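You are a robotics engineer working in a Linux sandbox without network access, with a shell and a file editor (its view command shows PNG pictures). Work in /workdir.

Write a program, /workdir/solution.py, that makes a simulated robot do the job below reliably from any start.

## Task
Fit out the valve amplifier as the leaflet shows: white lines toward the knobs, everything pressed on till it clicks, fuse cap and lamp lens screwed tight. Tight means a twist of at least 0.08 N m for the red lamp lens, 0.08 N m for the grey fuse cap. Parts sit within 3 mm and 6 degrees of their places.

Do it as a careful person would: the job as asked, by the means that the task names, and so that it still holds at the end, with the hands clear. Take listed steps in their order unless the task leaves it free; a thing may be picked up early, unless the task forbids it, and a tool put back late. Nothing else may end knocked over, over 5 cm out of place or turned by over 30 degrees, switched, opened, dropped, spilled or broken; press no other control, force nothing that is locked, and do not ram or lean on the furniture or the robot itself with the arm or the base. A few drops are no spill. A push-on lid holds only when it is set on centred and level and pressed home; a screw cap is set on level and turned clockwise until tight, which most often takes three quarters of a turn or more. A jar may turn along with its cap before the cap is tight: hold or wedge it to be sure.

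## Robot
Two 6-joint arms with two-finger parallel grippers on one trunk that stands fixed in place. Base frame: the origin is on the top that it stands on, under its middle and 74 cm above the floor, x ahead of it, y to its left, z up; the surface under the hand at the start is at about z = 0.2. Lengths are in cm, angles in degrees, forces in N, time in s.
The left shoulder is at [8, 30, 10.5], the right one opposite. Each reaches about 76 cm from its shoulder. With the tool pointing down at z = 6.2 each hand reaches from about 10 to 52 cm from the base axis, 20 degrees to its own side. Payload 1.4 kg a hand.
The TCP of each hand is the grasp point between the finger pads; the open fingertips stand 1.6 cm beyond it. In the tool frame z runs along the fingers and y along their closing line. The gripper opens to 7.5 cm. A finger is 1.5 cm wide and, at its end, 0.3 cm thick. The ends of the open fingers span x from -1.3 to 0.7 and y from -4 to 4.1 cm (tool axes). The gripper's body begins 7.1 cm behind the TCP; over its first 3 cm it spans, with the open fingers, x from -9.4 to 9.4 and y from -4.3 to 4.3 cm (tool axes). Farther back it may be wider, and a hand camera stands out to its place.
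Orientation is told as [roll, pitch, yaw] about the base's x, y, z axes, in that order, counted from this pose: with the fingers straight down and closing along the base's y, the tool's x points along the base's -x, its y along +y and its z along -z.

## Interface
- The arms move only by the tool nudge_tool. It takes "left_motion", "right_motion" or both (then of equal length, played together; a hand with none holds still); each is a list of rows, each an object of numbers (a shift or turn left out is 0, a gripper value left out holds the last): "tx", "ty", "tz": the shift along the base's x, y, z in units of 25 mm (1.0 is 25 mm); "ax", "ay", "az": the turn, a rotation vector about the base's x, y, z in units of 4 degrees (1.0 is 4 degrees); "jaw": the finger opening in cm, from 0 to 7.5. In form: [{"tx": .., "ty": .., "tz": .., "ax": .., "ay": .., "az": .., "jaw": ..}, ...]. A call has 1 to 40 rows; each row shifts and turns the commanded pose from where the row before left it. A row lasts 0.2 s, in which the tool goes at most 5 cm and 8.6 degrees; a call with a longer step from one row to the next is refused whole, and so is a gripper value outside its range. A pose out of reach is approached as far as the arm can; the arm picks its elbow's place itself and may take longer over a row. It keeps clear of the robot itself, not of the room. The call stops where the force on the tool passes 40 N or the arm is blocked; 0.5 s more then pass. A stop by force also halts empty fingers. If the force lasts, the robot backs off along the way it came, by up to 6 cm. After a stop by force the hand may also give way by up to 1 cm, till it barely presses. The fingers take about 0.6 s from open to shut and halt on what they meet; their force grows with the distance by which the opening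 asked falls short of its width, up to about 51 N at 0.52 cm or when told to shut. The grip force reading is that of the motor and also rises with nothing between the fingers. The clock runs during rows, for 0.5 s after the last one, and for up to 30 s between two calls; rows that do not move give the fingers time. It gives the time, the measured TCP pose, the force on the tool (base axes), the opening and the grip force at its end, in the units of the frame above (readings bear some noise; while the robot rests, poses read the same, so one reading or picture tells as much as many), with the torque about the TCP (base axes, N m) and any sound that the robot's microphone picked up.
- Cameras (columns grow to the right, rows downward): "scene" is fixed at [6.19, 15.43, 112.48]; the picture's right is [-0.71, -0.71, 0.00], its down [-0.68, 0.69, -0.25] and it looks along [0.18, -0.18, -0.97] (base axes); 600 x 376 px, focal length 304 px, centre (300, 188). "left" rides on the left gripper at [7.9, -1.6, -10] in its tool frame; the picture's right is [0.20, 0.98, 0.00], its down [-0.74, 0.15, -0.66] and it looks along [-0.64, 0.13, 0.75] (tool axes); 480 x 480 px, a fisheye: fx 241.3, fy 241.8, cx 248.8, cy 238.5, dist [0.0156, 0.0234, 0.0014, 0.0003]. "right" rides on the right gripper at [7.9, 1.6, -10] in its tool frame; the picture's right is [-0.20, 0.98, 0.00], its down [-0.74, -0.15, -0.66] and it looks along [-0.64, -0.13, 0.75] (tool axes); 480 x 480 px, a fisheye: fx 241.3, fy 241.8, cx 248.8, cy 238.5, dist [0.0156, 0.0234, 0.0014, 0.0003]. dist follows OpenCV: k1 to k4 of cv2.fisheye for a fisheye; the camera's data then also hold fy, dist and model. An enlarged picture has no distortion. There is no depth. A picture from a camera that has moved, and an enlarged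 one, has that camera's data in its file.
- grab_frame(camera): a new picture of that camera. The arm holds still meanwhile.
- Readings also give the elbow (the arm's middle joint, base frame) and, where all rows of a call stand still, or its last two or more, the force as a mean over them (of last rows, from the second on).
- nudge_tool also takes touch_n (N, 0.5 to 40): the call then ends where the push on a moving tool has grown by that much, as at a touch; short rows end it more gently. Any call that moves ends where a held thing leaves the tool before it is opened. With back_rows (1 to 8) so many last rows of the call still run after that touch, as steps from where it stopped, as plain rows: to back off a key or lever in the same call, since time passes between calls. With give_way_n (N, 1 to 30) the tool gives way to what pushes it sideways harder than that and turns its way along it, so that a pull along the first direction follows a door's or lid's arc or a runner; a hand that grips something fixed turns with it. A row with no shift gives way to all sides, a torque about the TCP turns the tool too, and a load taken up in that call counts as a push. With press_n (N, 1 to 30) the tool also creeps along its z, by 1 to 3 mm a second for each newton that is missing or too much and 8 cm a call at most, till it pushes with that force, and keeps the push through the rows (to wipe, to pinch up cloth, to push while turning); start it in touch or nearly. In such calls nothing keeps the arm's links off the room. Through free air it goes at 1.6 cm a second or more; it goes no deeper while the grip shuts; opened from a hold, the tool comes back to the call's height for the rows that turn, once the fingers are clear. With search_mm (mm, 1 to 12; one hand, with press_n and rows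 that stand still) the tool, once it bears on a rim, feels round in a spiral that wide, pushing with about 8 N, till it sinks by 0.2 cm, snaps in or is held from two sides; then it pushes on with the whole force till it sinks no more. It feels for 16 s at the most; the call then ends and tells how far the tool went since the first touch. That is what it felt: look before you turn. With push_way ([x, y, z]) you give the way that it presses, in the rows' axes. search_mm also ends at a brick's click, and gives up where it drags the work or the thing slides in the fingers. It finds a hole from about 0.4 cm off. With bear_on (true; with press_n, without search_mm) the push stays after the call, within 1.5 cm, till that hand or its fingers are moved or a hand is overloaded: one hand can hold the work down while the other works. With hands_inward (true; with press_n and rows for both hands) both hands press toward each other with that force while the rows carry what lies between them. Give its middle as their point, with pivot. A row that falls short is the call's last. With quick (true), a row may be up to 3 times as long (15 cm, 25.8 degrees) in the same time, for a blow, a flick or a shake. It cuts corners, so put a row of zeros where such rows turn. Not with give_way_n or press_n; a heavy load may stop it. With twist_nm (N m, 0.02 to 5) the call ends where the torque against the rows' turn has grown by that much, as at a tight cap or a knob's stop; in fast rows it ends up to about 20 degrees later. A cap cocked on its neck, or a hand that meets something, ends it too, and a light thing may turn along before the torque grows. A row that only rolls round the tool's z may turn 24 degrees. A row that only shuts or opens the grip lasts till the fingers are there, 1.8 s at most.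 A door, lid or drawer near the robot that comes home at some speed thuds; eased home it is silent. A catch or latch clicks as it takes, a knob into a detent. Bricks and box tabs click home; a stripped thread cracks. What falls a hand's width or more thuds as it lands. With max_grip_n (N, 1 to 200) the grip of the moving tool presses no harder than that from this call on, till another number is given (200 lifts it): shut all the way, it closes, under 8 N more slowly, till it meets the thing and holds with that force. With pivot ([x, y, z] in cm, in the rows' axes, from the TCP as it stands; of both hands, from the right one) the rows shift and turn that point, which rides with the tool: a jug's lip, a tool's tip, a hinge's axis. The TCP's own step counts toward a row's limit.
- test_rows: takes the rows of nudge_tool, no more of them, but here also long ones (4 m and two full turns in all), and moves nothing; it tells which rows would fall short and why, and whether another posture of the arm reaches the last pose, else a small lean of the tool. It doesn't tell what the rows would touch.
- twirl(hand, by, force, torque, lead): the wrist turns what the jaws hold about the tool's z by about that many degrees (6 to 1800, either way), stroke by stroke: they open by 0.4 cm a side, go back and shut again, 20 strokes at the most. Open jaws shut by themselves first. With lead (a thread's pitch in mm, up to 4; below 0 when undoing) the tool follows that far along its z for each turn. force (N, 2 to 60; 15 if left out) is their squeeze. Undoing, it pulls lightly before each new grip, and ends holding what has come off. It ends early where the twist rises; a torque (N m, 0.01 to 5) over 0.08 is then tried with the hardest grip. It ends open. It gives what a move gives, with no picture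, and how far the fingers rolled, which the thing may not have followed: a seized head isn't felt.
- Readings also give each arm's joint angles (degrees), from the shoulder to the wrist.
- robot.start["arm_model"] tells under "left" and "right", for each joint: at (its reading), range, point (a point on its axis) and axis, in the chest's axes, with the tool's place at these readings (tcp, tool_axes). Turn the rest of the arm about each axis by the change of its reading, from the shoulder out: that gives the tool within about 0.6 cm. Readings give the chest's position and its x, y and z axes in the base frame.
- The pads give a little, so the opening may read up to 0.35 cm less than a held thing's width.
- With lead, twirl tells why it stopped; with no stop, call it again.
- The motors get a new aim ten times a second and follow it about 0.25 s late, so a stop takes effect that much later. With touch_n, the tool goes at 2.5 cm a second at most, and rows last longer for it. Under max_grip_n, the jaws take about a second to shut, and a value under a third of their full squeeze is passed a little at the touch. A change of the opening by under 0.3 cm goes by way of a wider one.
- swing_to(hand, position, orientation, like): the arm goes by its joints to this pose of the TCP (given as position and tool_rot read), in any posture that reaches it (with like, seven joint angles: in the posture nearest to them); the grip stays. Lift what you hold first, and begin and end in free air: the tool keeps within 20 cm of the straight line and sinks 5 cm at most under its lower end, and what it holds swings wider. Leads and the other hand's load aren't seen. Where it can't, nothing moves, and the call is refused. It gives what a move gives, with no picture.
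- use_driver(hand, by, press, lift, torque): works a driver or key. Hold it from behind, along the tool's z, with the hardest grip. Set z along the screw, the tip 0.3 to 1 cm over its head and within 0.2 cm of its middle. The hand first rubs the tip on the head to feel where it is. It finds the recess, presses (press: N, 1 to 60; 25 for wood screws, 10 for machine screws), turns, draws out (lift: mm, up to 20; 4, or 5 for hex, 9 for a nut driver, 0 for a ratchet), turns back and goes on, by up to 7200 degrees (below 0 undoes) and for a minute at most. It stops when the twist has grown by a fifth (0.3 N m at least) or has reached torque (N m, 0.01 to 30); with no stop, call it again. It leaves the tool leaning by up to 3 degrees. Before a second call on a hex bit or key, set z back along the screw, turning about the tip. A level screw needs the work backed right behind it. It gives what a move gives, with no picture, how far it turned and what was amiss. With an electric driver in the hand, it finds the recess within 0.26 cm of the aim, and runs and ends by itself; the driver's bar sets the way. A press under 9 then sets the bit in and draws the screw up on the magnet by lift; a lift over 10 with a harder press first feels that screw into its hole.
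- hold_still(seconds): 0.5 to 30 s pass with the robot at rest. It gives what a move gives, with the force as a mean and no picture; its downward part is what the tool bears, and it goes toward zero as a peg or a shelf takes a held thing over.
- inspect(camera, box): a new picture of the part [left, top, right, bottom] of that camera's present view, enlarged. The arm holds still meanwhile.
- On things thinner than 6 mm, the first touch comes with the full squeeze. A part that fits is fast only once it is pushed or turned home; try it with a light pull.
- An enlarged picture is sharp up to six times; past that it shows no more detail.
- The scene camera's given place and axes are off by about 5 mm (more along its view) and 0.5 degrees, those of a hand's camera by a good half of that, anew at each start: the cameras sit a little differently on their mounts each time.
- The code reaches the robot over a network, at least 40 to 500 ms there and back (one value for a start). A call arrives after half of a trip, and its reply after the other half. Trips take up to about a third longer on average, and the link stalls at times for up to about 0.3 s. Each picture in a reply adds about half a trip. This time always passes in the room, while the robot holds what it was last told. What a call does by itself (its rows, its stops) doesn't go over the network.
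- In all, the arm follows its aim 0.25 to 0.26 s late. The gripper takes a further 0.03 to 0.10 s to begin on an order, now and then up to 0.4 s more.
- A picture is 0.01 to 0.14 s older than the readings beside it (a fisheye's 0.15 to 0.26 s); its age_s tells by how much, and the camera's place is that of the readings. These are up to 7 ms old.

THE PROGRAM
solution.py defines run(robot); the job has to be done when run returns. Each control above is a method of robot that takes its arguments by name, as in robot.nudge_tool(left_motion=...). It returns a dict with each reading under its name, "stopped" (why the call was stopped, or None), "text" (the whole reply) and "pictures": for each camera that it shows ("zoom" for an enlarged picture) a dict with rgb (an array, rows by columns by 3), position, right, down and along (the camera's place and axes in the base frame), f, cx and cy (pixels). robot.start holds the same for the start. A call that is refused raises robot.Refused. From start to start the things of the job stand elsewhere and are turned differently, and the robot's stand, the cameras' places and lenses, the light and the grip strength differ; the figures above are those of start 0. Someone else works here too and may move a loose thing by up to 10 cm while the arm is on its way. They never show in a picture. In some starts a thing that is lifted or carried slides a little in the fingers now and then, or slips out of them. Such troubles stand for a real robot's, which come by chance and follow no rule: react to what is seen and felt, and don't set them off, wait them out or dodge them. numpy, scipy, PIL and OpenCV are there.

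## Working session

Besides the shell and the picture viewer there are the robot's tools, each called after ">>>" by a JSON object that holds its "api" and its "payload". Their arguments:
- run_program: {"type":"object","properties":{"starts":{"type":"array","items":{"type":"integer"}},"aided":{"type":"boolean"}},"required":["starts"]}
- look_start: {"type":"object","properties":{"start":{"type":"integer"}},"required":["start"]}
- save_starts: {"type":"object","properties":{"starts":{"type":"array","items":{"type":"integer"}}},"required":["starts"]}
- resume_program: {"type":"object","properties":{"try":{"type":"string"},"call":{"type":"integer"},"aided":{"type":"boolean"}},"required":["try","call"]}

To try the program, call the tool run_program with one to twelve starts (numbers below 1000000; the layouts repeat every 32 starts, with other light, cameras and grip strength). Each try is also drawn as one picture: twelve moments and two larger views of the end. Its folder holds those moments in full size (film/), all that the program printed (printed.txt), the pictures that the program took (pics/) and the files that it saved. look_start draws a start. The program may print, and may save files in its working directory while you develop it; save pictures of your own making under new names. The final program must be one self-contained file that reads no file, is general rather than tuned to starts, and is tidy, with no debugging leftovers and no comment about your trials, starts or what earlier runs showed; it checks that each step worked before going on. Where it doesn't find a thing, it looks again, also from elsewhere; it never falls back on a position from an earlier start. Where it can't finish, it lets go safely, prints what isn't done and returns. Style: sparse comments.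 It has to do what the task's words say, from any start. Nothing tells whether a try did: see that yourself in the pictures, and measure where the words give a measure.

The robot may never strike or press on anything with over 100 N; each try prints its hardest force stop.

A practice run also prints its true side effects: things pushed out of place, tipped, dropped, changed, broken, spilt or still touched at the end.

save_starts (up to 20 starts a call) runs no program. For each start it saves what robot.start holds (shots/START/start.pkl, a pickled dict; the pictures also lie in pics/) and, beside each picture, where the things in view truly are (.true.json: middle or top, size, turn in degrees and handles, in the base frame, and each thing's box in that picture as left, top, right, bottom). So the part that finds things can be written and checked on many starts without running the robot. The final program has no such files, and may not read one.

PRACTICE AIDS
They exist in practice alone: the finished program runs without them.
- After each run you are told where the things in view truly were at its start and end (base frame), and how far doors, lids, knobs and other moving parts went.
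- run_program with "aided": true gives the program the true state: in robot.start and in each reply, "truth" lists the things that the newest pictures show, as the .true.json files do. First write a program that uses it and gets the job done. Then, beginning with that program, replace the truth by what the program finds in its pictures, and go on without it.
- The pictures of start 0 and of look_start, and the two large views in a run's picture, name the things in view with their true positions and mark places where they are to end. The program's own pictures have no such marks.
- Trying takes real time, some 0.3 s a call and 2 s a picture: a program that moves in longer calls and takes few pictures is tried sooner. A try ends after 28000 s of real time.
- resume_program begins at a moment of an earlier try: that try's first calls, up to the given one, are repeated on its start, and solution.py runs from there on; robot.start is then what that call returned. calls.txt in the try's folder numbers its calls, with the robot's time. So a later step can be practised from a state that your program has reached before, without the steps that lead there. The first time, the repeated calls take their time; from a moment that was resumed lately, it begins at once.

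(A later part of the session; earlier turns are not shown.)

```bash
cd /workdir && cat src/room.py src/shape.py src/arm.py
```

```text
def behind(p, d, low, high, radius):
    """Whether the stretches from p to p + d (3, ...) pass through a cylinder about the z axis."""
    dz = np.where(np.abs(d[2]) < 1e-6, 1e-6, d[2])
    a, b = (low - p[2]) / dz, (high - p[2]) / dz
    first, last = np.maximum(np.minimum(a, b), 0), np.minimum(np.maximum(a, b), 1)
    t = np.clip(-(p[0] * d[0] + p[1] * d[1]) / (d[0] ** 2 + d[1] ** 2 + 1e-9), first, last)
    return (first < last) & ((p[0] + t * d[0]) ** 2 + (p[1] + t * d[1]) ** 2 < radius ** 2)


class Solid:
    """A box, or with one radius a cylinder about its z axis."""

    def __init__(self, T, half):
        self.T, self.half = T.astype(np.float32), np.array(half, np.float32)
        reach = np.abs(T[:3, :3]) @ self.half[[0, -2, -1]]
        self.low, self.high = T[:3, 3] - reach, T[:3, 3] + reach

    def distance(self, P):
        p = np.abs((P - self.T[:3, 3]) @ self.T[:3, :3]).T
        d = (p if len(self.half) == 3 else np.stack([np.hypot(p[0], p[1]), p[2]])) - self.half[:, None]
        return np.sqrt((np.maximum(d, 0) ** 2).sum(0)) + np.minimum(d.max(0), 0)

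    def hides(self, P, eye):
        p = ((P - self.T[:3, 3]) @ self.T[:3, :3]).T
        d = ((eye - self.T[:3, 3]) @ self.T[:3, :3])[:, None] - p
        if len(self.half) == 2:
            return behind(p, d, -self.half[1], self.half[1], self.half[0])
        a, b = ((side * self.half[:, None] - p) / (d + 1e-9) for side in (-1, 1))
        return np.maximum(np.minimum(a, b).max(0), 0) < np.minimum(np.maximum(a, b).min(0), 1)


def in_sight(P, eye, solids):
    ok = np.ones(len(P), bool)
    if len(P):
        low, high = np.minimum(P.min(0), eye), np.maximum(P.max(0), eye)
        for solid in solids:
            if (solid.low < high).all() and (solid.high > low).all():
                ok &= ~solid.hides(P, eye)
    return ok


def box(low, high, T=np.eye(4)):
    low, high = np.array(low, float), np.array(high, float)
    return Solid(T @ pose(p=(low + high) / 2), (high - low) / 2)


def frame(z, x=(1.0, 0.0, 0.0)):
    """Rotation with the given z axis, its x axis as near to x as can be."""
    z = unit(z)
    y = np.cross(z, x)
    y = unit(y if np.linalg.norm(y) > 1e-3 else np.cross(z, (0.3, 1.0, 0.2)))
    return np.c_[np.cross(y, z), y, z]


def rod(a, b, radius):
    a, b = np.array(a, float), np.array(b, float)
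    return Solid(pose(frame(b - a), (a + b) / 2), (radius, np.linalg.norm(b - a) / 2))


def clearance(P, radii, solids, most=6.0):
    """Least distance of each set of balls (N, S, 3) from the solids."""
    P = P.astype(np.float32)
    room = np.full(len(P), most)
    low, high = (P - radii[:, None]).min(1), (P + radii[:, None]).max(1)
    for solid in solids:
        gap = np.maximum(solid.low - high, low - solid.high).max(1)
        near = np.flatnonzero((gap < room) & (room > -1))
        if len(near):
            d = solid.distance(P[near].reshape(-1, 3)).reshape(len(near), -1) - radii
            room[near] = np.minimum(room[near], d.min(1))
    return room


FINGER = np.array([(x, r, z, r) for z, r, xs in (
    (1.4, 0.2, (-0.8, -0.2, 0.4)), (0.7, 0.27, (-1.35, -0.5, 0.35)), (0.0, 0.35, (-2.0, -0.9, 0.25)),
    (-1.0, 0.55, (-2.7, -1.3, 0.1)), (-2.2, 0.8, (-3.5, -1.8, -0.1)), (-3.8, 1.25, (-5.0, -2.8, -0.6)),
    (-5.6, 1.5, (-8.3, -6.0, -3.4, -0.8))) for x in xs])
PALM = np.array([(x, y, -7.6, 1.7) for x in (-8.2, -5.6, -3.1, -0.5) for y in (-3.1, 0.0, 3.1)]
                + [(-4.4, 0, -11, 3.5), (-4.4, 0, -14, 3.5), (-4.4, 0, -17, 4.6), (-8.5, 0, -10, 1.9)])
BOOM = np.array([(8.5, 1.7, -10.9, 2.1), (5.8, 1.3, -10.8, 1.1), (3.4, 1.0, -10.6, 1.1), (1.0, 0.6, -10.4, 1.1)])


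def hand_balls(hand, jaw):
    """Balls (x, y, z, radius) that fill the gripper and its camera, in the tool frame."""
    finger = FINGER + (0, jaw / 2, 0, 0)
    return np.r_[finger, finger * (1, -1, 1, 1), PALM, BOOM * (1, -SIDE[hand], 1, 1)]


def link_balls(joints):
    """Balls along the upper arm and forearm, from the joints that chain() gives."""
    shares = np.array([(0.35, 0.65, 0, 0), (0, 1, 0, 0), (0, 0.75, 0.25, 0), (0, 0.5, 0.5, 0), (0, 0.25, 0.75, 0),
                       (0, 0, 1, 0), (0, 0, 0.5, 0.5)])
    return shares @ joints, np.array([4.5, 7.0, 6.5, 5.5, 5.0, 5.0, 6.0])


def chassis_solids():
    """The chassis, its two transformers and the rack beside it."""
    solids = [box((-11.5, -16, 0), (11.5, 16, DECK)), box((-12.7, 20, 0), (12.7, 32.4, RACK_TOP))]
    for s in (1, -1):
        solids += [box((5.5, 11 * s - 4.2, DECK), (10.5, 11 * s + 4.2, 13.2)), box((4.2, 11 * s - 3.3, DECK), (11.6, 11 * s + 3.3, 12.3))]
    return solids


def stud_solids():
    """The sockets, shafts, lamp and fuse holder."""
    return ([rod(p - 1.5 * UP, p, 1.65) for p in SOCKETS]
            + [rod(p, p + high * UP, r) for p, high, r in zip(FRONT, (1.5, 1.5, 1.5, 1.45, 2.2), (0.3, 0.3, 0.3, 0.75, 0.75))])


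def leaflet_solids(front, left, right):
    slope = spin(1, 34.5)
    middle = np.array([front + 1.3, (left + right) / 2, 7.0]) + slope @ (3.0, 0, 16.5)
    return [box((front, right, 0), (front + 21, left, 7.0)), Solid(pose(slope, middle), (3.2, (left - right) / 2 - 1.2, 17.5))]


def bench_solids():
    """The leaflet and the neighbouring workplaces."""
    solids = leaflet_solids(15.8, 22.8, -22.8) + leaflet_solids(15.5, 88, 44.6) + leaflet_solids(2.5, -53.5, -90)
    return solids + [box((-12.2, 38.8, 0), (-7.8, 57, 1.6)), rod((-3, 44.5, 0), (-3, 44.5, 1.9), 1.7), box((1, 38.6, 0), (6.3, 56, 1.0)),
                     box((10, 40, 0), (12, 55, 3.0)), box((-12, 57, 0), (11, 76, 5.6)), box((-30, -95, 0), (2, -60, 9))]


def body_solids(stand):
    """The camera's mast and the arms' feet, as widely as the robot keeps clear of them."""
    solids = [rod(*apply(stand, ((0, 0, 0), (0, 0, 3.5))), 5.8), rod(*apply(stand, ((0.5, 0, 0), (-17, 0, 60))), 4.2)]
    for side in (1, -1):
        foot = stand @ pose(p=(SHOULDER_X, SHOULDER_Y * side, 0))
        solids += [box((-4.6, -wide, 0), (4.6, wide, high), foot) for wide, high in ((11.8, 2.6), (10, 4.8), (7.5, 6.3))]
        solids.append(rod(*apply(foot, (5 * UP, 14.5 * UP)), 6.0))
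    return solids


class Shape:
    """A round thing as a camera sees it; s runs along its axis.

    rings are (s, radius, weight), flanks (weight, s, radius, s, radius, ...), opaque stretches (s, s, radius)."""

    def __init__(self, rings, flanks, opaque):
        self.rings, self.flanks, self.opaque = rings, flanks, opaque
        self.tables = {}

    def table(self, spacing):
        if spacing not in self.tables:
            rows = []
            for s, r, weight in self.rings:
                count = max(6, round(2 * math.pi * r / spacing))
                rows += [(s, r, 2 * math.pi * (k + 0.5) / count, 0, 0, weight) for k in range(count)]
            for weight, *line in self.flanks:
                s, r = np.array(line, float).reshape(-1, 2).T
                run = np.r_[0, np.cumsum(np.hypot(np.diff(s), np.diff(r)))]
                count = max(1, round(run[-1] / spacing))
                for at in (np.arange(count) + 0.5) / count * run[-1]:
                    slope = (np.diff(r) / np.diff(s))[np.searchsorted(run, at) - 1]
                    rows += [(np.interp(at, run, s), np.interp(at, run, r), 0, slope, side, weight) for side in (1, -1)]
            self.tables[spacing] = np.array(rows, np.float32).T
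        return self.tables[spacing]

    def hidden(self, p, d):
        return np.any([behind(p, d, a + 0.03, b - 0.03, r - 0.04) for a, b, r in self.opaque], 0)

    def outline(self, foot, axis, eye, spacing):
        """For N poses: points on the visible edges, the directions across these edges, and weights."""
        s, r, angle, slope, side, weight = self.table(spacing)
        R, out, high = facing(foot, axis, eye)
        graze = (r + slope * (high - s)) / out
        cos = np.where(side == 0, np.cos(angle), np.clip(graze, -1, 1))
        sin = np.where(side == 0, np.sin(angle), side * np.sqrt(1 - cos * cos))
        p = np.stack([r * cos, r * sin, s + 0 * cos])
        d = np.stack([out - p[0], -p[1], high - p[2]])
        across = np.stack([cos, sin, np.where(side == 0, -(cos * d[0] + sin * d[1]) / (d[2] + 1e-6), -slope)], -1)
        weight = weight * ((side == 0) | (np.abs(graze) < 1)) * ~self.hidden(p, d)
        return foot[:, None] + np.moveaxis(p, 0, -1) @ R, unit(across) @ R, weight


class Cluster:
    """Several shapes that stand at fixed offsets from one foot."""

    def __init__(self, members):
        self.members = members

    def outline(self, foot, axis, eye, spacing):
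        outlines = [shape.outline(foot + offset, axis, eye, spacing) for shape, offset in self.members]
        return [np.concatenate(each, 1) for each in zip(*outlines)]


def near(T, shift, turn):
    """What is known of a pose that lies within about so many cm and degrees of T."""
    doubt = np.r_[np.broadcast_to(shift, 3), np.broadcast_to(turn, 3)]
    return lambda X: difference(T, X) / doubt


def facing(foot, axis, eye):
    """Axes (as rows) of round things with x toward the eye, and the eye's distance from and along each axis."""
    high = ((eye - foot) * axis).sum(-1, keepdims=True)
    x = eye - foot - high * axis + 1e-6
    out = np.linalg.norm(x, axis=-1, keepdims=True)
    return np.stack([x / out, np.cross(axis, x / out), axis], 1), out, high


def edge_profiles(view, P, across, step, span):
    """The change of colour at each of 2 * span + 1 steps across an outline."""
    uv = view.project(P)
    ahead = view.project(P + across * step) - uv
    aside = view.project(P + np.cross(across, unit(view.eye - P)) * step) - uv
    pixels = step * view.scale(P.mean(0))
    grid = (uv[:, None, None] + ahead[:, None, None] * np.arange(-span - 1, span + 2)[:, None, None]
            + aside[:, None, None] * np.array([-1, 0, 1])[:, None] * max(1.5, 2 / pixels))
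    tone = view.tones(grid, 0.7 * pixels).mean(2)
    return np.linalg.norm((tone[:, 2:] - tone[:, :-2]) / tone.mean(1, keepdims=True), axis=-1) / min(1.0, pixels)


def align(shape, views, T, known, reaches, spacing=0.2):
    """Moves a shape's pose onto the edges in the views; known(T) is what else is known, as weighted misfits.

    Each view may be off by its doubt. Returns the pose, the share of the outline that lies on edges,
    and how far the shape appears shifted in each view."""
    rng = np.random.default_rng(0)
    span, size, share = 10, 6 + 3 * len(views), 0.0
    doubt = np.repeat([view.doubt for view in views], 3)
    shifts = np.zeros(size - 6)
    for reach in reaches:
        J, rises, weights = [], [], []
        for k, view in enumerate(views):
            P, across, weight = (a[0] for a in shape.outline(T[None, :3, 3], T[None, :3, 2], view.eye, spacing))
            ok = (weight > 0) & view.sees(P)
            if ok.sum() > 5:
                P, across = P[ok], across[ok]
                step = max(reach / span, 0.4 / view.scale(P.mean(0)))
                rises.append(edge_profiles(view, P + shifts[3 * k:3 * k + 3], across, step, span))
                J.append(np.c_[across, np.radians(np.cross(P - T[:3, 3], across)), np.kron(np.eye(len(views))[k], across)] / step)
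                weights.append(weight[ok])
        if not J:
            return T, 0.0, shifts.reshape(-1, 3)
        J, rise, weight = np.concatenate(J), np.concatenate(rises), np.concatenate(weights)
        before, mid, after, rows = rise[:, :-2], rise[:, 1:-1], rise[:, 2:], np.arange(len(J))
        crest = (mid >= before) & (mid > after)
        at = np.arange(1 - span, span) + crest * 0.5 * (before - after) / (before - 2 * mid + after - 1e-9)
        strength = crest * mid / (0.5 * mid + 0.5 * mid.max(1, keepdims=True) + 0.04)
        miss = known(T)
        K = np.stack([known(nudged(T, d)) - miss for d in np.eye(6) * 0.01], 1) / 0.01
        K, miss = block_diag(K, np.diag(1 / doubt)), np.r_[miss, shifts / doubt]
        damping = (J.T @ J / len(J) + np.eye(size) * 0.1) / span ** 2
        spread = np.linalg.inv(K.T @ K + 8 * damping)
        x = -spread @ K.T @ miss
        if reach > 0.15:
            grid = np.arange(-span, span + 0.1, 0.5)
            gain = (strength[:, :, None] * np.exp(-0.5 * ((at[:, :, None] - grid) / 1.4) ** 2)).max(1)
            gain[:, [0, -1]] = 0
            for _ in range(6):
                tries = x + rng.normal(size=(250, size)) @ np.linalg.cholesky(spread).T
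                tries[0] = x
                cell = np.clip(np.rint((tries @ J.T + span) * 2), 0, len(grid) - 1).astype(int)
                score = gain[rows, cell] @ weight - 0.5 * ((tries @ K.T + miss) ** 2).sum(1)
                best = tries[np.argsort(-score)[:20]]
                x, spread = best[:8].mean(0), 0.4 * spread + 0.6 * np.cov(best.T)
        for width in (2.5, 2.0, 1.5, 1.2, 1.2):
            pull = strength * np.exp(-0.5 * ((at - (J @ x)[:, None]) / width) ** 2)
            aim, trust = at[rows, pull.argmax(1)], pull.max(1) * weight
            x = np.linalg.solve(0.3 * (J.T * trust) @ J + K.T @ K + damping, 0.3 * (J.T * trust) @ aim - K.T @ miss)
        T, shifts, share = nudged(T, x), shifts + x[6:], trust.sum() / weight.sum()
    return T, share, shifts.reshape(-1, 3)


def white_line(kind, views, T):
    """The turn about its axis that brings a pose's x onto the part's white line, or None; and the sides seen bare."""
    low, high, radius = kind.line
    angle, s = np.meshgrid(np.radians(np.arange(360)), np.linspace(low, high, 24), indexing="ij")
    p = np.stack([radius * np.cos(angle), radius * np.sin(angle), s])
    P, half = apply(T, np.moveaxis(p, 0, -1)), round(math.degrees(0.18 / radius))
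    best, turn, bare = 0.0, None, np.zeros(360, bool)
    for view in views:
        d = apply(inv(T), view.eye)[:, None, None] - p
        square = (d[0] * p[0] + d[1] * p[1]) / np.hypot(d[0], d[1]) / radius
        seen = (square > 0.25) & ~kind.shape.hidden(p, d) & view.sees(P)
        tone = np.log(view.tones(view.project(P), 0.7).min(-1))
        rise = (np.roll(tone, -4, 0) - np.roll(tone, 4, 0)) * (np.roll(seen, -4, 0) & np.roll(seen, 4, 0))
        rise = rise.sum(1) / np.maximum((rise != 0).sum(1), 5)
        score = np.sqrt(np.maximum(np.roll(rise, half), 0) * np.maximum(-np.roll(rise, -half), 0))
        top, plain = score.argmax(), (seen & (square > 0.35)).sum(1) >= 8
        bare |= np.roll(plain, half + 4) & np.roll(plain, -half - 4) & (view.scale(T[:3, 3]) > 22)
        if score[top] > 0.4 and score[top] * square[top, 0] > best:
            around = np.arange(-5, 6)
            pull = np.maximum(score[(top + around) % 360] - 0.6 * score[top], 0)
            best, turn = score[top] * square[top, 0], (top + pull @ around / pull.sum() + 180) % 360 - 180
    return turn, bare


class Snag(Exception):
    """A step did not go as it should."""


class Stuck(Exception):
    """The job can't go on."""


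class Gone(Snag):
    """A part is not where it was."""

    def __init__(self, part):
        super().__init__("the %s is not where it was" % part.kind.name)
        self.part = part


LAG = np.array([0.42, 1.1, 1.3, 1.25, 1.05, 0.85])  # degrees by which friction keeps a joint behind its aim
PLAY = np.array([0.135, 0.04, 0.03, 0.04, 0.1, 0.09])
CHOICES = np.array([[k >> j & 1 for j in range(6)] for k in range(1, 64)])
STIFFNESS = np.radians([80, 80, 80, 10, 10, 10])  # N m a degree
# An arm's errors: six joint offsets, then shift and turn of its camera, then of its foot.
ERROR_MEAN = np.r_[0, 0.8, -0.65, 0, 0, 0, 0, 0, -0.15, 0, 0, 0, 0, 0, -0.5, 0, -0.8, 0]
ERROR_SPREAD = np.r_[0.9, 0.45, 0.5, 3, 3, 3, [0.3] * 3, [0.2] * 3, 1.3, 0.5, 0.4, 0.4, 0.5, 0.01]


def read_pose(reply, hand):
    R = Rotation.from_euler("xyz", reply[hand + "_tool_rot"], degrees=True).as_matrix()
    return pose(R @ TOOL_DOWN, reply[hand + "_position"])


def difference(A, B):
    """Shift and turn that lead from pose A to pose B."""
    return np.concatenate([B[..., :3, 3] - A[..., :3, 3], rotvec(B[..., :3, :3] @ np.swapaxes(A[..., :3, :3], -1, -2))], -1)


class Arm:
    """One arm: what its readings say, where it truly is, and how to move it."""

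    def __init__(self, robot, hand):
        self.robot, self.hand = robot, hand
        self.lens = View(robot.start["pictures"][hand])
        self.told_mount = inv(read_pose(robot.start, hand)) @ self.lens.told
        self.stand, self.parked = np.eye(4), RAISED
        self.sights = []
        self.jaw, self.clicks = 7.5, 0
        self.load = np.zeros((0, 4))
        self.links, self.stick = np.zeros(6), np.array([LAG, LAG])
        self.note(robot.start)
        self.aim, self.adrift = self.q.copy(), True
        self.set_error(ERROR_MEAN)

    def note(self, reply):
        hand = self.hand
        self.reply, self.gap = reply, reply[hand + "_finger_gap"]
        self.clicks += any(line.startswith("heard") and "snap" in line for line in reply.get("text", "").splitlines())
        q = from_reading(hand, reply[hand + "_joint angles"])
        weight = np.repeat([2.0, 1.0], 3)
        miss = difference(fk(hand, q), read_pose(reply, hand)) * weight
        self.q = q + np.linalg.lstsq(np.r_[jacobian(hand, q) * weight[:, None], np.eye(6)], np.r_[miss, np.zeros(6)], rcond=None)[0]
        self.links = np.clip(self.links, self.q - PLAY, self.q + PLAY)  # the angles beyond the gears' play
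        return reply

    def set_error(self, x):
        self.error, self.offset = x, x[:6]
        self.mount = nudged(self.told_mount, x[6:12])
        foot = pose(p=(SHOULDER_X, SIDE[self.hand] * SHOULDER_Y, SHOULDER_Z))
        self.base = self.stand @ nudged(foot, x[12:]) @ inv(foot)

    def pose_at(self, q):
        return self.base @ fk(self.hand, q + self.offset)

    @property
    def tool(self):
        return self.pose_at(self.links)

    def joints_for(self, T):
        q, margin = ik(self.hand, inv(self.base) @ T)
        q, span = q - self.offset, limits(self.hand)
        return q, np.minimum(margin + 2, np.minimum(q - span[:, 0], span[:, 1] - q).min(-1))

    def learn(self, view, places):
        """Refits the arm's errors with one more view whose true pose is known from the given landmarks."""
        seen = view.project(places).ravel()
        J = np.stack([view.project(places, nudged(view.T, d)).ravel() - seen for d in np.eye(6) * 0.01], 1) / 0.01
        spread = np.linalg.inv(J.T @ J / 0.08 ** 2 + np.eye(6) * 0.01) + np.diag(np.repeat([0.03, 0.07], 3) ** 2)
        self.sights.append((self.links, view.T, np.linalg.inv(np.linalg.cholesky(spread))))
        q, T, white = map(np.array, zip(*self.sights))

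        def misfit(x):
            self.set_error(x)
            return np.r_[(white @ difference(T, self.pose_at(q) @ self.mount)[..., None]).ravel(), (x - ERROR_MEAN) / ERROR_SPREAD]
        self.set_error(least_squares(misfit, self.error, loss="soft_l1", f_scale=2.0, x_scale=ERROR_SPREAD).x)

    def balls(self, q, jaw=None, load=None):
        T, joints = chain(self.hand, q + self.offset)
        T = self.base @ T
        own = np.r_[hand_balls(self.hand, self.jaw if jaw is None else jaw), self.load if load is None else load]
        centres, radii = link_balls(apply(self.base, joints))
        return np.concatenate([own[:, :3] @ T[:, :3, :3].transpose(0, 2, 1) + T[:, None, :3, 3], centres], 1), np.r_[own[:, 3], radii]

    def camera_room(self, q):
        """How far the camera stays from the upper arm in each posture."""
        T, joints = chain(self.hand, q)
        way, eye = unit(joints[:, 1] - joints[:, 0]), T[:, :3] @ self.mount[:, 3] - joints[:, 0]
        return np.linalg.norm(eye - way * np.clip((eye * way).sum(1, keepdims=True), 0, UPPER), axis=1) - 7.8

    def solids(self, girth=7.0, q=None, load=True):
        T, joints = chain(self.hand, (self.q if q is None else q) + self.offset)
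        T, joints, y = self.base @ T, apply(self.base, joints), -1.7 * SIDE[self.hand]
        hand = [box((-10, -4.6, -22), (1.2, 4.6, -6), T), box((0, y - 2.2, -13), (10.6, y + 2.2, -8.8), T)]
        load = [Solid(T @ pose(p=ball[:3]), [ball[3]] * 2) for ball in self.load if load]
        return [rod(a, b, girth) for a, b in zip(joints, joints[1:])] + hand + self.fingers(T) + load

    def faces(self, T, P):
        """Which points lie well within the camera's field, clear of the fingers, for each tool pose."""
        way = unit((P - (T @ self.mount)[:, None, :3, 3]) @ T[:, :3, :3])
        return (way @ self.mount[:3, 2] > 0.68) & (way[..., 0] > -0.42)

    def look(self, place=None, half=None):
        """A picture of the hand camera: all of it, or enlarged about a place."""
        T = self.tool @ self.mount
        if place is None:
            return View(self.robot.grab_frame(camera=self.hand)["pictures"][self.hand], T)
        uv = self.lens.project(place, T)
        size = float(np.clip(self.lens.f[0] * math.atan2(half, np.linalg.norm(place - T[:3, 3])), 40, 120))
        uv = np.clip(uv, size, 480 - size)
        frame_box = [float(v) for v in np.r_[uv - size, uv + size]]
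        return View(self.robot.inspect(camera=self.hand, box=frame_box)["pictures"]["zoom"], T)

    def follow(self, aims, jaw=None, **options):
        """Plays joint aims as rows; tells whether all of them ran."""
        span = limits(self.hand)
        aims = self.spaced([self.aim] + list(np.clip(aims, span[:, 0] + 0.2, span[:, 1] - 0.2)), 4.8, 8.4)
        for at in range(0, len(aims), 40):
            part = np.r_[[self.aim], aims[at:at + 40]]
            T = fk(self.hand, part)
            steps = difference(T[:-1], T[1:]) / np.repeat([2.5, 4.0], 3)
            rows = [dict(zip(("tx", "ty", "tz", "ax", "ay", "az"), map(float, step))) for step in steps]
            if jaw is not None:
                rows[0]["jaw"] = self.jaw = float(np.clip(jaw, 0, 7.5))
            reply = self.note(self.robot.nudge_tool(**{self.hand + "_motion": rows}, **options))
            self.aim = part[-1]
            self.links = np.where(np.ptp(part, axis=0) > 4, self.q - np.clip(self.aim - self.q, -PLAY, PLAY), self.links)
            if reply["stopped"] or "out of reach" in reply["text"]:
                self.aim, self.adrift = self.q.copy(), True
                return False
        return True

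    def wait(self, rows=1, jaw=None, **options):
        return self.follow([self.aim] * rows, jaw, **options)

    def anchor(self):
        """Gives the motors a known aim again after a call that ended on its own."""
        T = fk(self.hand, self.q)
        angles = Rotation.from_matrix(T[:3, :3] @ TOOL_DOWN).as_euler("xyz", degrees=True)
        aim = self.q.copy()
        try:
            self.note(self.robot.swing_to(hand=self.hand, position=[float(v) for v in T[:3, 3]],
                                          orientation=[float(v) for v in angles], like=to_reading(self.hand, aim)))
            self.aim, self.adrift = aim, bool(self.reply["stopped"])
        except self.robot.Refused:
            pass

    def spaced(self, path, pace, turn):
        """Joint aims along a path, so spaced that no row exceeds the pace (cm) or the turn (degrees)."""
        aims = []
        for a, b in zip(path, path[1:]):
            fine = np.linspace(a, b, 41)
            T = fk(self.hand, fine)
            d = difference(T[:-1], T[1:])
            rows = np.maximum(np.linalg.norm(d[:, :3], axis=1) / pace, np.linalg.norm(d[:, 3:], axis=1) / turn)
            rows = np.r_[0, np.cumsum(np.maximum(rows, np.abs(b - a).max() / 40 / (1.5 * turn)) + 1e-9)]
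            marks = np.interp(np.linspace(0, rows[-1], math.ceil(rows[-1]) + 1)[1:], rows, np.linspace(0, 1, 41))
            aims += [a + m * (b - a) for m in marks]
        return aims

    def travel(self, path, jaw=None):
        if self.adrift:
            self.anchor()
        way = path[-1] - path[-2]
        end = path[-1] + LAG * np.clip(way, -0.8, 0.8)
        if not self.follow(self.spaced([self.aim] + list(path[1:-1]) + [end], 4.2, 8.2), jaw):
            raise Snag("the %s arm was stopped on its way" % self.hand)

    def line(self, A, B, pace, turn=3.0):
        """Joint angles along the straight way between two tool poses."""
        d = difference(A, B)
        count = max(1, math.ceil(np.linalg.norm(d[:3]) / pace), math.ceil(np.linalg.norm(d[3:]) / turn))
        q, margin = self.joints_for(np.array([nudged(A, d * k / count) for k in range(count + 1)]))
        if margin[1:].min() < -0.5:
            raise Snag("out of the %s arm's reach" % self.hand)
        return q

    def lead(self, q):
        """Aims that make the joints pass through the angles q[1:] in spite of their friction."""
        ahead = np.clip(self.aim - self.q, -LAG * 1.3, LAG * 1.3)
        aims, rest = [], q[0].copy()
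        for b in q[1:]:
            moving = np.abs(b - rest) > 0.08
            ahead = np.where(moving, np.sign(b - rest) * (LAG * 0.85 + PLAY), ahead)
            rest = np.where(moving, b, rest)
            aims.append(b + ahead)
        return aims

    def glide(self, T, pace=1.0, **options):
        return self.follow(self.lead(self.line(self.tool, T, pace)), **options)

    def pulse(self, want):
        """Overcomes the friction of some joints for a moment, so that they slip by about the wanted degrees."""
        way, before = np.sign(want), self.q
        side = (want > 0).astype(int), np.arange(6)
        kick = self.stick[side] + np.minimum(1.3 * np.abs(want), np.abs(want) + 0.2)
        easy = (self.stick[1] - self.stick[0]) / 2
        rest = before + np.where(way == 0, np.clip(self.aim - before, easy - 0.5 * LAG, easy + 0.5 * LAG), easy + want + 0.2 * way * LAG)
        if not self.follow([np.where(way == 0, rest, before + way * kick), rest]):
            raise Snag("the %s arm was stopped" % self.hand)
        went = way * (self.q - before)
        change = np.where(went < 0.03, 0.16 * LAG + 0.6 * np.abs(want), 0.7 * (np.abs(want) - went))
        self.stick[side] = np.clip(self.stick[side] + np.abs(way) * np.clip(change, -0.4 * LAG, 0.5 * LAG), -0.3 * LAG, 3 * LAG)

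    def home_in(self, T, point, slack, tries=14):
        """Works the tool toward a pose till its point is within the slack: (aside, up, tilt, turn)."""
        slack = np.array(slack, float)[[0, 0, 1, 2, 2, 3]]
        for left in range(tries, -1, -1):
            miss = difference(self.tool @ pose(p=point), T @ pose(p=point)) / slack
            worst = max(np.hypot(*miss[:2]), abs(miss[2]), np.hypot(*miss[3:5]), abs(miss[5]))
            if worst < 1 + 0.08 * (tries - left) or not left:
                return worst
            J = jacobian(self.hand, self.links + self.offset, point)
            J = np.kron(np.eye(2), self.base[:3, :3]) @ J / slack[:, None]
            steps = np.linalg.pinv(J * CHOICES[:, None]) @ miss * CHOICES
            scatter = ((0.07 + 0.3 * np.abs(steps)) ** 2 * CHOICES) @ (J ** 2).sum(0) + 0.02 * CHOICES.sum(1)
            want = steps[np.argmin(((steps @ J.T - miss) ** 2).sum(1) + 0.35 * scatter)]
            self.pulse(np.where(want == 0, 0, want + self.links + np.sign(want) * PLAY - self.q))

    def yielding(self, point, force):
        """How far the aims must lie from the joints for a point of the tool to push with a force."""
        J = jacobian(self.hand, self.links + self.offset, point)[:3]
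        return np.degrees(J.T @ self.base[:3, :3].T @ force / 100) / STIFFNESS

    def push(self, T, point, force):
        aim = self.joints_for(T)[0] + (self.stick[1] - self.stick[0]) / 2 + self.yielding(point, force)
        return self.follow(np.linspace(self.aim, aim, 4)[1:])

    def relax(self):
        self.follow(np.linspace(self.aim, self.q + (self.stick[1] - self.stick[0]) / 2, 4)[1:])

    def dip(self, point, depth):
        """Lowers a point of the tool by the shoulder alone, so that the other joints stay where friction holds them."""
        sink = -depth / jacobian(self.hand, self.q + self.offset, point)[2, 1]
        aims = np.tile(self.aim, (int(abs(depth) / 0.12) + 2, 1))
        aims[:, 1] = self.q[1] + self.stick[1, 1] + np.linspace(0, sink, len(aims))
        self.follow(aims)

    def sweep(self, q, force, **options):
        """Passes through postures while the pads bear down with a force."""
        bias = [np.degrees(jacobian(self.hand, each, PAD)[2] * -force / 100) / STIFFNESS for each in q[1:]]
        return self.follow(np.add(self.lead(q), bias), **options)

    def fingers(self, T=None):
        """Boxes about the fingers, as far as they hide things from a camera."""
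        T, y = self.tool if T is None else T, self.gap / 2 - 0.05
        return [Solid(T @ pose(p=(x, side * (y + thick), z)), (wide, thick, long)) for side in (1, -1) for x, z, wide, thick, long in
                ((-0.4, 1.1, 1.15, 0.3, 0.6), (-1.3, -0.5, 2.05, 0.65, 1.0), (-3.2, -4.3, 4.0, 1.5, 2.8))]
```

```bash
cd /workdir && cat src/route.py src/parts.py src/berths.py
```

```text
RAISED = np.array([0.0, -15.0, 80.0, 65.0, 0.0, 0.0])
EFFORT = np.array([0.7, 0.7, 0.6, 0.45, 0.4, 0.35])  # about the cm that a degree of each joint moves the hand


class NoWay(Snag):
    """No clear path was found."""


def route(start, goal, room_at, rng):
    """A joint path that keeps clear of everything; room_at gives the clearance of postures."""
    ends = np.array([start, goal])
    tight = np.minimum(room_at(ends) - 0.25, 3.0)

    def length(a, b):
        return np.linalg.norm((b - a) * EFFORT, axis=-1)

    def free(a, b):
        q = np.linspace(a, b, int(length(a, b) / 1.3) + 2)
        need = np.minimum((tight + 0.12 * length(q[:, None], ends)).min(1), 3.0)
        return all((room_at(q[k::4]) >= need[k::4]).all() for k in (2, 0)) and (room_at(q[1::2]) >= need[1::2]).all()

    def shortened(path):
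        for k in range(len(path) - 1, 1, -1):
            if free(path[0], path[k]):
                return [path[0]] + shortened(path[k:])
        return path if len(path) < 3 else [path[0]] + shortened(path[1:])

    def lifted(q, share):
        return q + (RAISED - q) * share * np.array([0, 1, 1, 1, 0.7, 0])

    if free(start, goal):
        return [start, goal]
    for share in (0.25, 0.5, 0.75, 1.0):
        path = [start, lifted(start, share), lifted(goal, share), goal]
        if all(free(path[k], path[k + 1]) for k in (1, 0, 2)):
            return shortened(path)
    trees = [[(start, None)], [(goal, None)]]
    for _ in range(500):
        via = lifted(start + (goal - start) * rng.uniform(-0.1, 1.1, 6), rng.uniform(0, 1)) + rng.normal(0, 10, 6)
        via = np.clip(via, (-140, -40, 35, -80, -80, -112), (140, 100, 165, 84, 80, 112))
        reached = []
        for tree in trees:
            node = min(tree, key=lambda n: length(n[0], via))
            if free(node[0], via):
                tree.append((via, node))
                reached.append(tree[-1])
            else:
                step = node[0] + (via - node[0]) * min(0.5, 6 / length(node[0], via))
                if free(node[0], step):
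                    tree.append((step, node))
        if len(reached) == 2:
            halves = [[], []]
            for half, node in zip(halves, reached):
                while node:
                    half.append(node[0])
                    node = node[1]
            return shortened(halves[0][::-1] + halves[1][1:])
    raise NoWay("no clear way for the arm")


# Colours as log(red / green), log(blue / green) and log brightness, then the spread of each.
BLUE = (-0.35, 0.44, 4.35, 0.13, 0.13, 0.4)
RED = (0.9, -0.19, 4.05, 0.22, 0.1, 0.4)
SCARLET = (1.1, -0.17, 4.4, 0.35, 0.1, 0.5)
BROWN = (0.35, -0.3, 4.05, 0.07, 0.1, 0.3)
BLACK = (0.0, -0.13, 3.65, 0.12, 0.12, 0.25)
GREY = (-0.01, -0.1, 4.3, 0.05, 0.06, 0.27)
MIRROR = (-0.02, -0.06, 4.48, 0.035, 0.045, 0.25)
SILVER = (-0.01, -0.04, 5.05, 0.03, 0.04, 0.4)
BRASS = (0.1, -0.48, 4.8, 0.04, 0.08, 0.5)
CREAM = (0.03, -0.23, 4.55, 0.06, 0.06, 0.35)


class Kind:
    """A sort of part. Its frame has z along its axis, from its foot, and x toward its white line.

    body: stretches (s, s, radius); grips: heights at which to hold it; line: (s, s, radius) of the white line;
    skin: rings (colour, s, radius, axial share of the normal, radius of what lies beside it);
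    sketch: the edges that show from afar; slant: of its axis when it lies; doubt: how easily other things pass for it."""

    slant = doubt = 0.0

    def __init__(self, name, body, grips, shape, skin, line=None, sketch=None):
        self.name, self.body, self.grips, self.shape, self.line = name, body, grips, shape, line
        self.length, self.radius = body[-1][1], max(r for _, _, r in body)
        self.standoff = min(self.length - grips[0], 3.2) + 2.6
        self.least_share = 0.42 if self.length > 4 else 0.55
        self.balls = np.array([(0, 0, s, r) for a, b, r in body for s in
                               np.linspace(min(a + 0.8 * r, (a + b) / 2), max(b - 0.8 * r, (a + b) / 2), math.ceil((b - a) / r))])
        spots = []
        for colour, s, r, lean, beside in skin:
            for angle in (45, 135, 225, 315) if lean else (-35, -12, 12, 35):
                way, out = spin(2, angle)[:, 0], spin(2, angle if lean else math.copysign(90, angle))[:, 0]
                spots.append((s * UP + r * way, lean * UP + math.sqrt(1 - lean ** 2) * way, s * UP + beside * out, colour[:3], colour[3:]))
        colours = [ring[0] for ring in skin]
        patches = np.float32([[colour == each for each in dict.fromkeys(colours)] for colour in colours]).repeat(4, 0)
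        self.skin, self.patches, self.sketch = np.float32(spots).swapaxes(0, 1), patches / patches.sum(0), sketch or shape


def valve(name, colour, bulb, grips, glass, dome):
    top = bulb[-1][1]
    crown = [v for a in np.radians([0, 12, 25, 40, 55, 70]) for v in (top - 1.15 * (1 - math.sin(a)), dome * math.cos(a))]
    rings, flanks = [(1.4, 1.5, 1.5), (3.4, 1.5, 1), (top - 1.15, dome, 0.3)], [(1.5, 1.5, 1.5, 3.3, 1.5), (1, *crown)]
    opaque = [(1.4, 3.4, 1.5), (top - 1.15, top - 0.6, dome - 0.11), (4.3, top - 2, 1.15)]
    shape = Shape(rings + [(4.3, 1.2, 0.5), (top - 2, 1.2, 0.3)], flanks + [glass], opaque)
    sketch = Shape(rings, flanks + [(0.7, 4.4, 1.05, top - 2, 1.05)], opaque)
    skin = [(colour, 1.9, 1.5, 0, 2.1), (colour, 2.9, 1.5, 0, 2.1), (GREY, 4.9, 1.15, 0, 1.9), (GREY, top - 2.6, 1.15, 0, 1.9),
            (MIRROR, top - 0.8, dome - 0.1, 0, 2.1), (MIRROR, top - 0.3, 0.95, 0.85, 2.1)]
    return Kind(name, [(0, 1.4, 1.0), (1.4, 3.4, 1.5)] + bulb, grips, shape, skin, (1.65, 3.15, 1.53), sketch)


def button(name, radius, height, grip, side, top):
    shape = Shape([(0, radius - 0.01, 1), (height, radius - 0.09, 1)], [(1, 0, radius, height - 0.1, radius)],
                  [(0, height - 0.1, radius - 0.01)])
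    skin = [(top, height, r, 1, radius + 0.4) for r in (0.2, radius - 0.4)] + [(side, height / 2, radius, 0, radius + 0.5)]
    return Kind(name, [(0, height, radius)], (grip,), shape, skin)


CAPACITOR = Kind("blue capacitor", [(0, 1.4, 1.0), (1.4, 2.6, 1.5), (2.6, 8.9, 1.75)], (6.4, 5.0, 7.8),
                 Shape([(1.4, 1.5, 1), (2.6, 1.72, 1), (8.88, 1.66, 0.6), (8.92, 1.35, 1)],
                       [(1, 1.5, 1.5, 2.5, 1.5), (1, 2.8, 1.75, 8.7, 1.75)], [(1.4, 2.6, 1.5), (2.6, 8.8, 1.74), (8, 8.9, 1.65)]),
                 [(BLUE, 3.3, 1.75, 0, 2.3), (BLUE, 8.2, 1.75, 0, 2.3), (BLUE, 8.9, 1.55, 1, 2.3), (BLACK, 1.9, 1.5, 0, 2.1),
                  (SILVER, 8.9, 0.8, 1, 1.55)], (3.2, 8.3, 1.78))
SMALL = valve("small red valve", RED, [(3.4, 7.8, 1.4)], (5.0, 5.9), (0.5, 3.6, 1.43, 6.6, 1.43), 1.42)
TALL = valve("tall black valve", BLACK, [(3.4, 10.0, 1.65)], (6.8, 5.4, 8.1), (0.5, 4.2, 1.65, 8.6, 1.65), 1.62)
BIG = valve("big brown valve", BROWN, [(3.4, 5.5, 1.8), (5.5, 8.9, 2.2), (8.9, 11.6, 1.6)], (7.7,),
            (0.4, 3.6, 1.45, 5, 1.78, 7.2, 2.2, 8, 2.2, 8.6, 2.05, 9.8, 1.5), 1.5)
CAN = Kind("screening can", [(0, 8.5, 1.9)], (6.4, 7.4),
           Shape([(0, 1.92, 1), (8.5, 1.7, 1), (8.5, 0.78, 1)], [(1, 0, 1.92, 1, 1.92, 1.2, 1.88, 8.1, 1.88)],
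                 [(0, 8.2, 1.88), (8, 8.5, 1.7)]),
           [(SILVER, 8.5, 1.25, 1, 2.3), (SILVER, 8.5, 1.25, 1, 0.2), (GREY, 7.0, 1.9, 0, 2.5)])
FUSE = Kind("fuse", [(0, 3.2, 0.3)], (2.9,),
            Shape([(3.2, 0.27, 1), (2.6, 0.31, 0.5), (0.6, 0.31, 0.5), (0, 0.27, 1)], [(1, 0, 0.305, 3.2, 0.305)], [(0, 3.2, 0.3)]),
            [(SILVER, 1.0, 0.3, 0, 0.8), (SILVER, 2.3, 0.3, 0, 0.8), (SILVER, 3.2, 0.05, 1, 0.7)])
CAP = button("grey fuse cap", 1.1, 2.3, 1.6, GREY, SILVER)
LENS = button("red lamp lens", 1.13, 1.9, 1.4, RED, SCARLET)
BIG_KNOB = button("big cream knob", 1.58, 2.0, 1.35, CREAM, BRASS)
KNOB = button("small black knob", 1.09, 2.0, 1.35, BLACK, BRASS)
BIG.slant, CAP.doubt = 6.0, 0.1
PAD = np.array([-0.2, 0.0, 1.0])  # the point of the tool that is laid on a part's axis


def grasp_poses(turn, tilt, height):
    """Tool poses in a part's frame. At turn 0 the camera is on the white line's side; tilt lowers the camera."""
    turn, tilt, height = np.broadcast_arrays(turn, tilt, height)
    G = np.zeros(turn.shape + (4, 4))
    G[..., :3, :3] = spin(2, turn + 180) @ spin(1, -tilt) @ TOOL_DOWN
    G[..., :3, 3] = height[..., None] * UP - G[..., :3, :3] @ PAD
    G[..., 3, 3] = 1
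    return G


class Berth:
    """Where a part belongs: a mark to aim by, its foot's rise over that when home, and how far above home it meets rims."""

    def __init__(self, name, kind, mark, place, rise, *rims, hold="click"):
        self.name, self.kind, self.mark, self.place, self.rims, self.entry, self.hold = name, kind, mark, place, rims, rims[0], hold
        self.T = pose(spin(2, 180), place + rise * UP)


PIN_HOLE = Shape([(0, 0.16, 0.6)], [], [(-2, -1, 0.01)])
SOCKET = Cluster([(Shape([(-1.5, 1.65, 0.4), (-0.12, 1.65, 0.7), (0, 1.53, 0.7), (0, 0.43, 1)], [(0.7, -1.5, 1.65, -0.12, 1.65)],
                         [(-1.5, -0.12, 1.65), (-0.2, 0, 1.53)]), np.zeros(3))]
                 + [(PIN_HOLE, 0.875 * spin(2, 22.5 + 45 * k)[:, 0]) for k in range(8)])
SHAFT = Shape([(0.2, 0.3, 1), (1.33, 0.3, 1), (1.5, 0.13, 1)], [(1, 0.2, 0.3, 1.33, 0.3)], [(0, 1.33, 0.3)])
LAMP = Shape([(0, 0.75, 1), (0.92, 0.75, 1), (1.08, 0.6, 1), (1.08, 0.4, 1)], [(1, 0, 0.75, 0.92, 0.75)],
             [(0, 0.92, 0.75), (0.9, 1.08, 0.6), (1, 1.35, 0.4)])
HOLDER = Shape([(0, 0.73, 1), (2.1, 0.73, 1), (2.2, 0.65, 0.4), (2.2, 0.45, 0.4), (2.1, 0.35, 1)], [(1, 0, 0.73, 2.1, 0.73)],
               [(0, 2.1, 0.73)])
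LEAFLET = ([Berth("rear socket %d" % (k + 1), CAPACITOR, SOCKET, SOCKETS[5 + k], -1.37, 1.37) for k in (0, 1)]
           + [Berth("socket %d" % (k + 1), SMALL, SOCKET, SOCKETS[k], -1.37, 1.37) for k in (0, 1)]
           + [Berth("socket %d" % (k + 1), CAN, SMALL.shape, SOCKETS[k] - 1.37 * UP, -0.1, 7.9) for k in (0, 1)]
           + [Berth("socket %d" % (k + 1), kind, SOCKET, SOCKETS[k], -1.37, 1.37) for k, kind in ((2, BIG), (3, BIG), (4, TALL))]
           + [Berth("the fuse holder", FUSE, HOLDER, FRONT[4], 0.05, 2.15, hold="rest"),
              Berth("the lamp", LENS, LAMP, FRONT[3], 0.37, 1.1, 0.6, hold="screw"),
              Berth("the fuse holder", CAP, HOLDER, FRONT[4], 1.68, 1.57, 0.52, hold="screw")]
           + [Berth("the %s shaft" % name, kind, SHAFT, FRONT[k], 0.35, 1.15)
              for k, (name, kind) in enumerate((("volume", BIG_KNOB), ("bass", KNOB), ("treble", KNOB)))])
RACK = [Berth("the rack", None, Shape([(0, 1.08, 1)], [], [(-2, -1, 0.01)]), place, -1.4, 1.4, hold="rest") for place in RACK_HOLES]


def wrap(angle):
    return (angle + 180) % 360 - 180


def raised(T, height):
    return pose(p=height * UP) @ T


class Part:
    """One part: its pose, if known, and the sides on which its white line may yet be."""

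    def __init__(self, kind):
        self.kind, self.fitted, self.seats, self.grasps = kind, False, {}, {}
        self.forget()

    def forget(self):
        self.T, self.berth = None, None
        self.unseen = np.full(360, self.kind.line is not None)

    @property
    def middle(self):
        return apply(self.T, self.kind.length / 2 * UP)

    @property
    def upright(self):
        return self.T[2, 2] > 0.9

    def solids(self, T=None):
        T = self.T if T is None else T
        return [Solid(T @ pose(p=(0, 0, (a + b) / 2)), (r, (b - a) / 2)) for a, b, r in self.kind.body]

    def find_line(self, views, T):
        """The pose turned so that its x points to the white line, or else to where that most likely is."""
        if not self.kind.line:
            return T, True
        turn, bare = white_line(self.kind, views, T)
        if turn is not None:
            self.unseen[:] = False
            return T @ pose(spin(2, turn)), True
        if self.unseen.any() or bare[0]:
            self.unseen = self.unseen & ~bare if (self.unseen & ~bare).any() else ~bare
            turn = int(np.argmax(np.cos(np.radians(np.arange(360)[:, None] - np.flatnonzero(self.unseen))).sum(1) + 999 * self.unseen))
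            self.unseen, T = np.roll(self.unseen, -turn), T @ pose(spin(2, turn))
        return T, False
```

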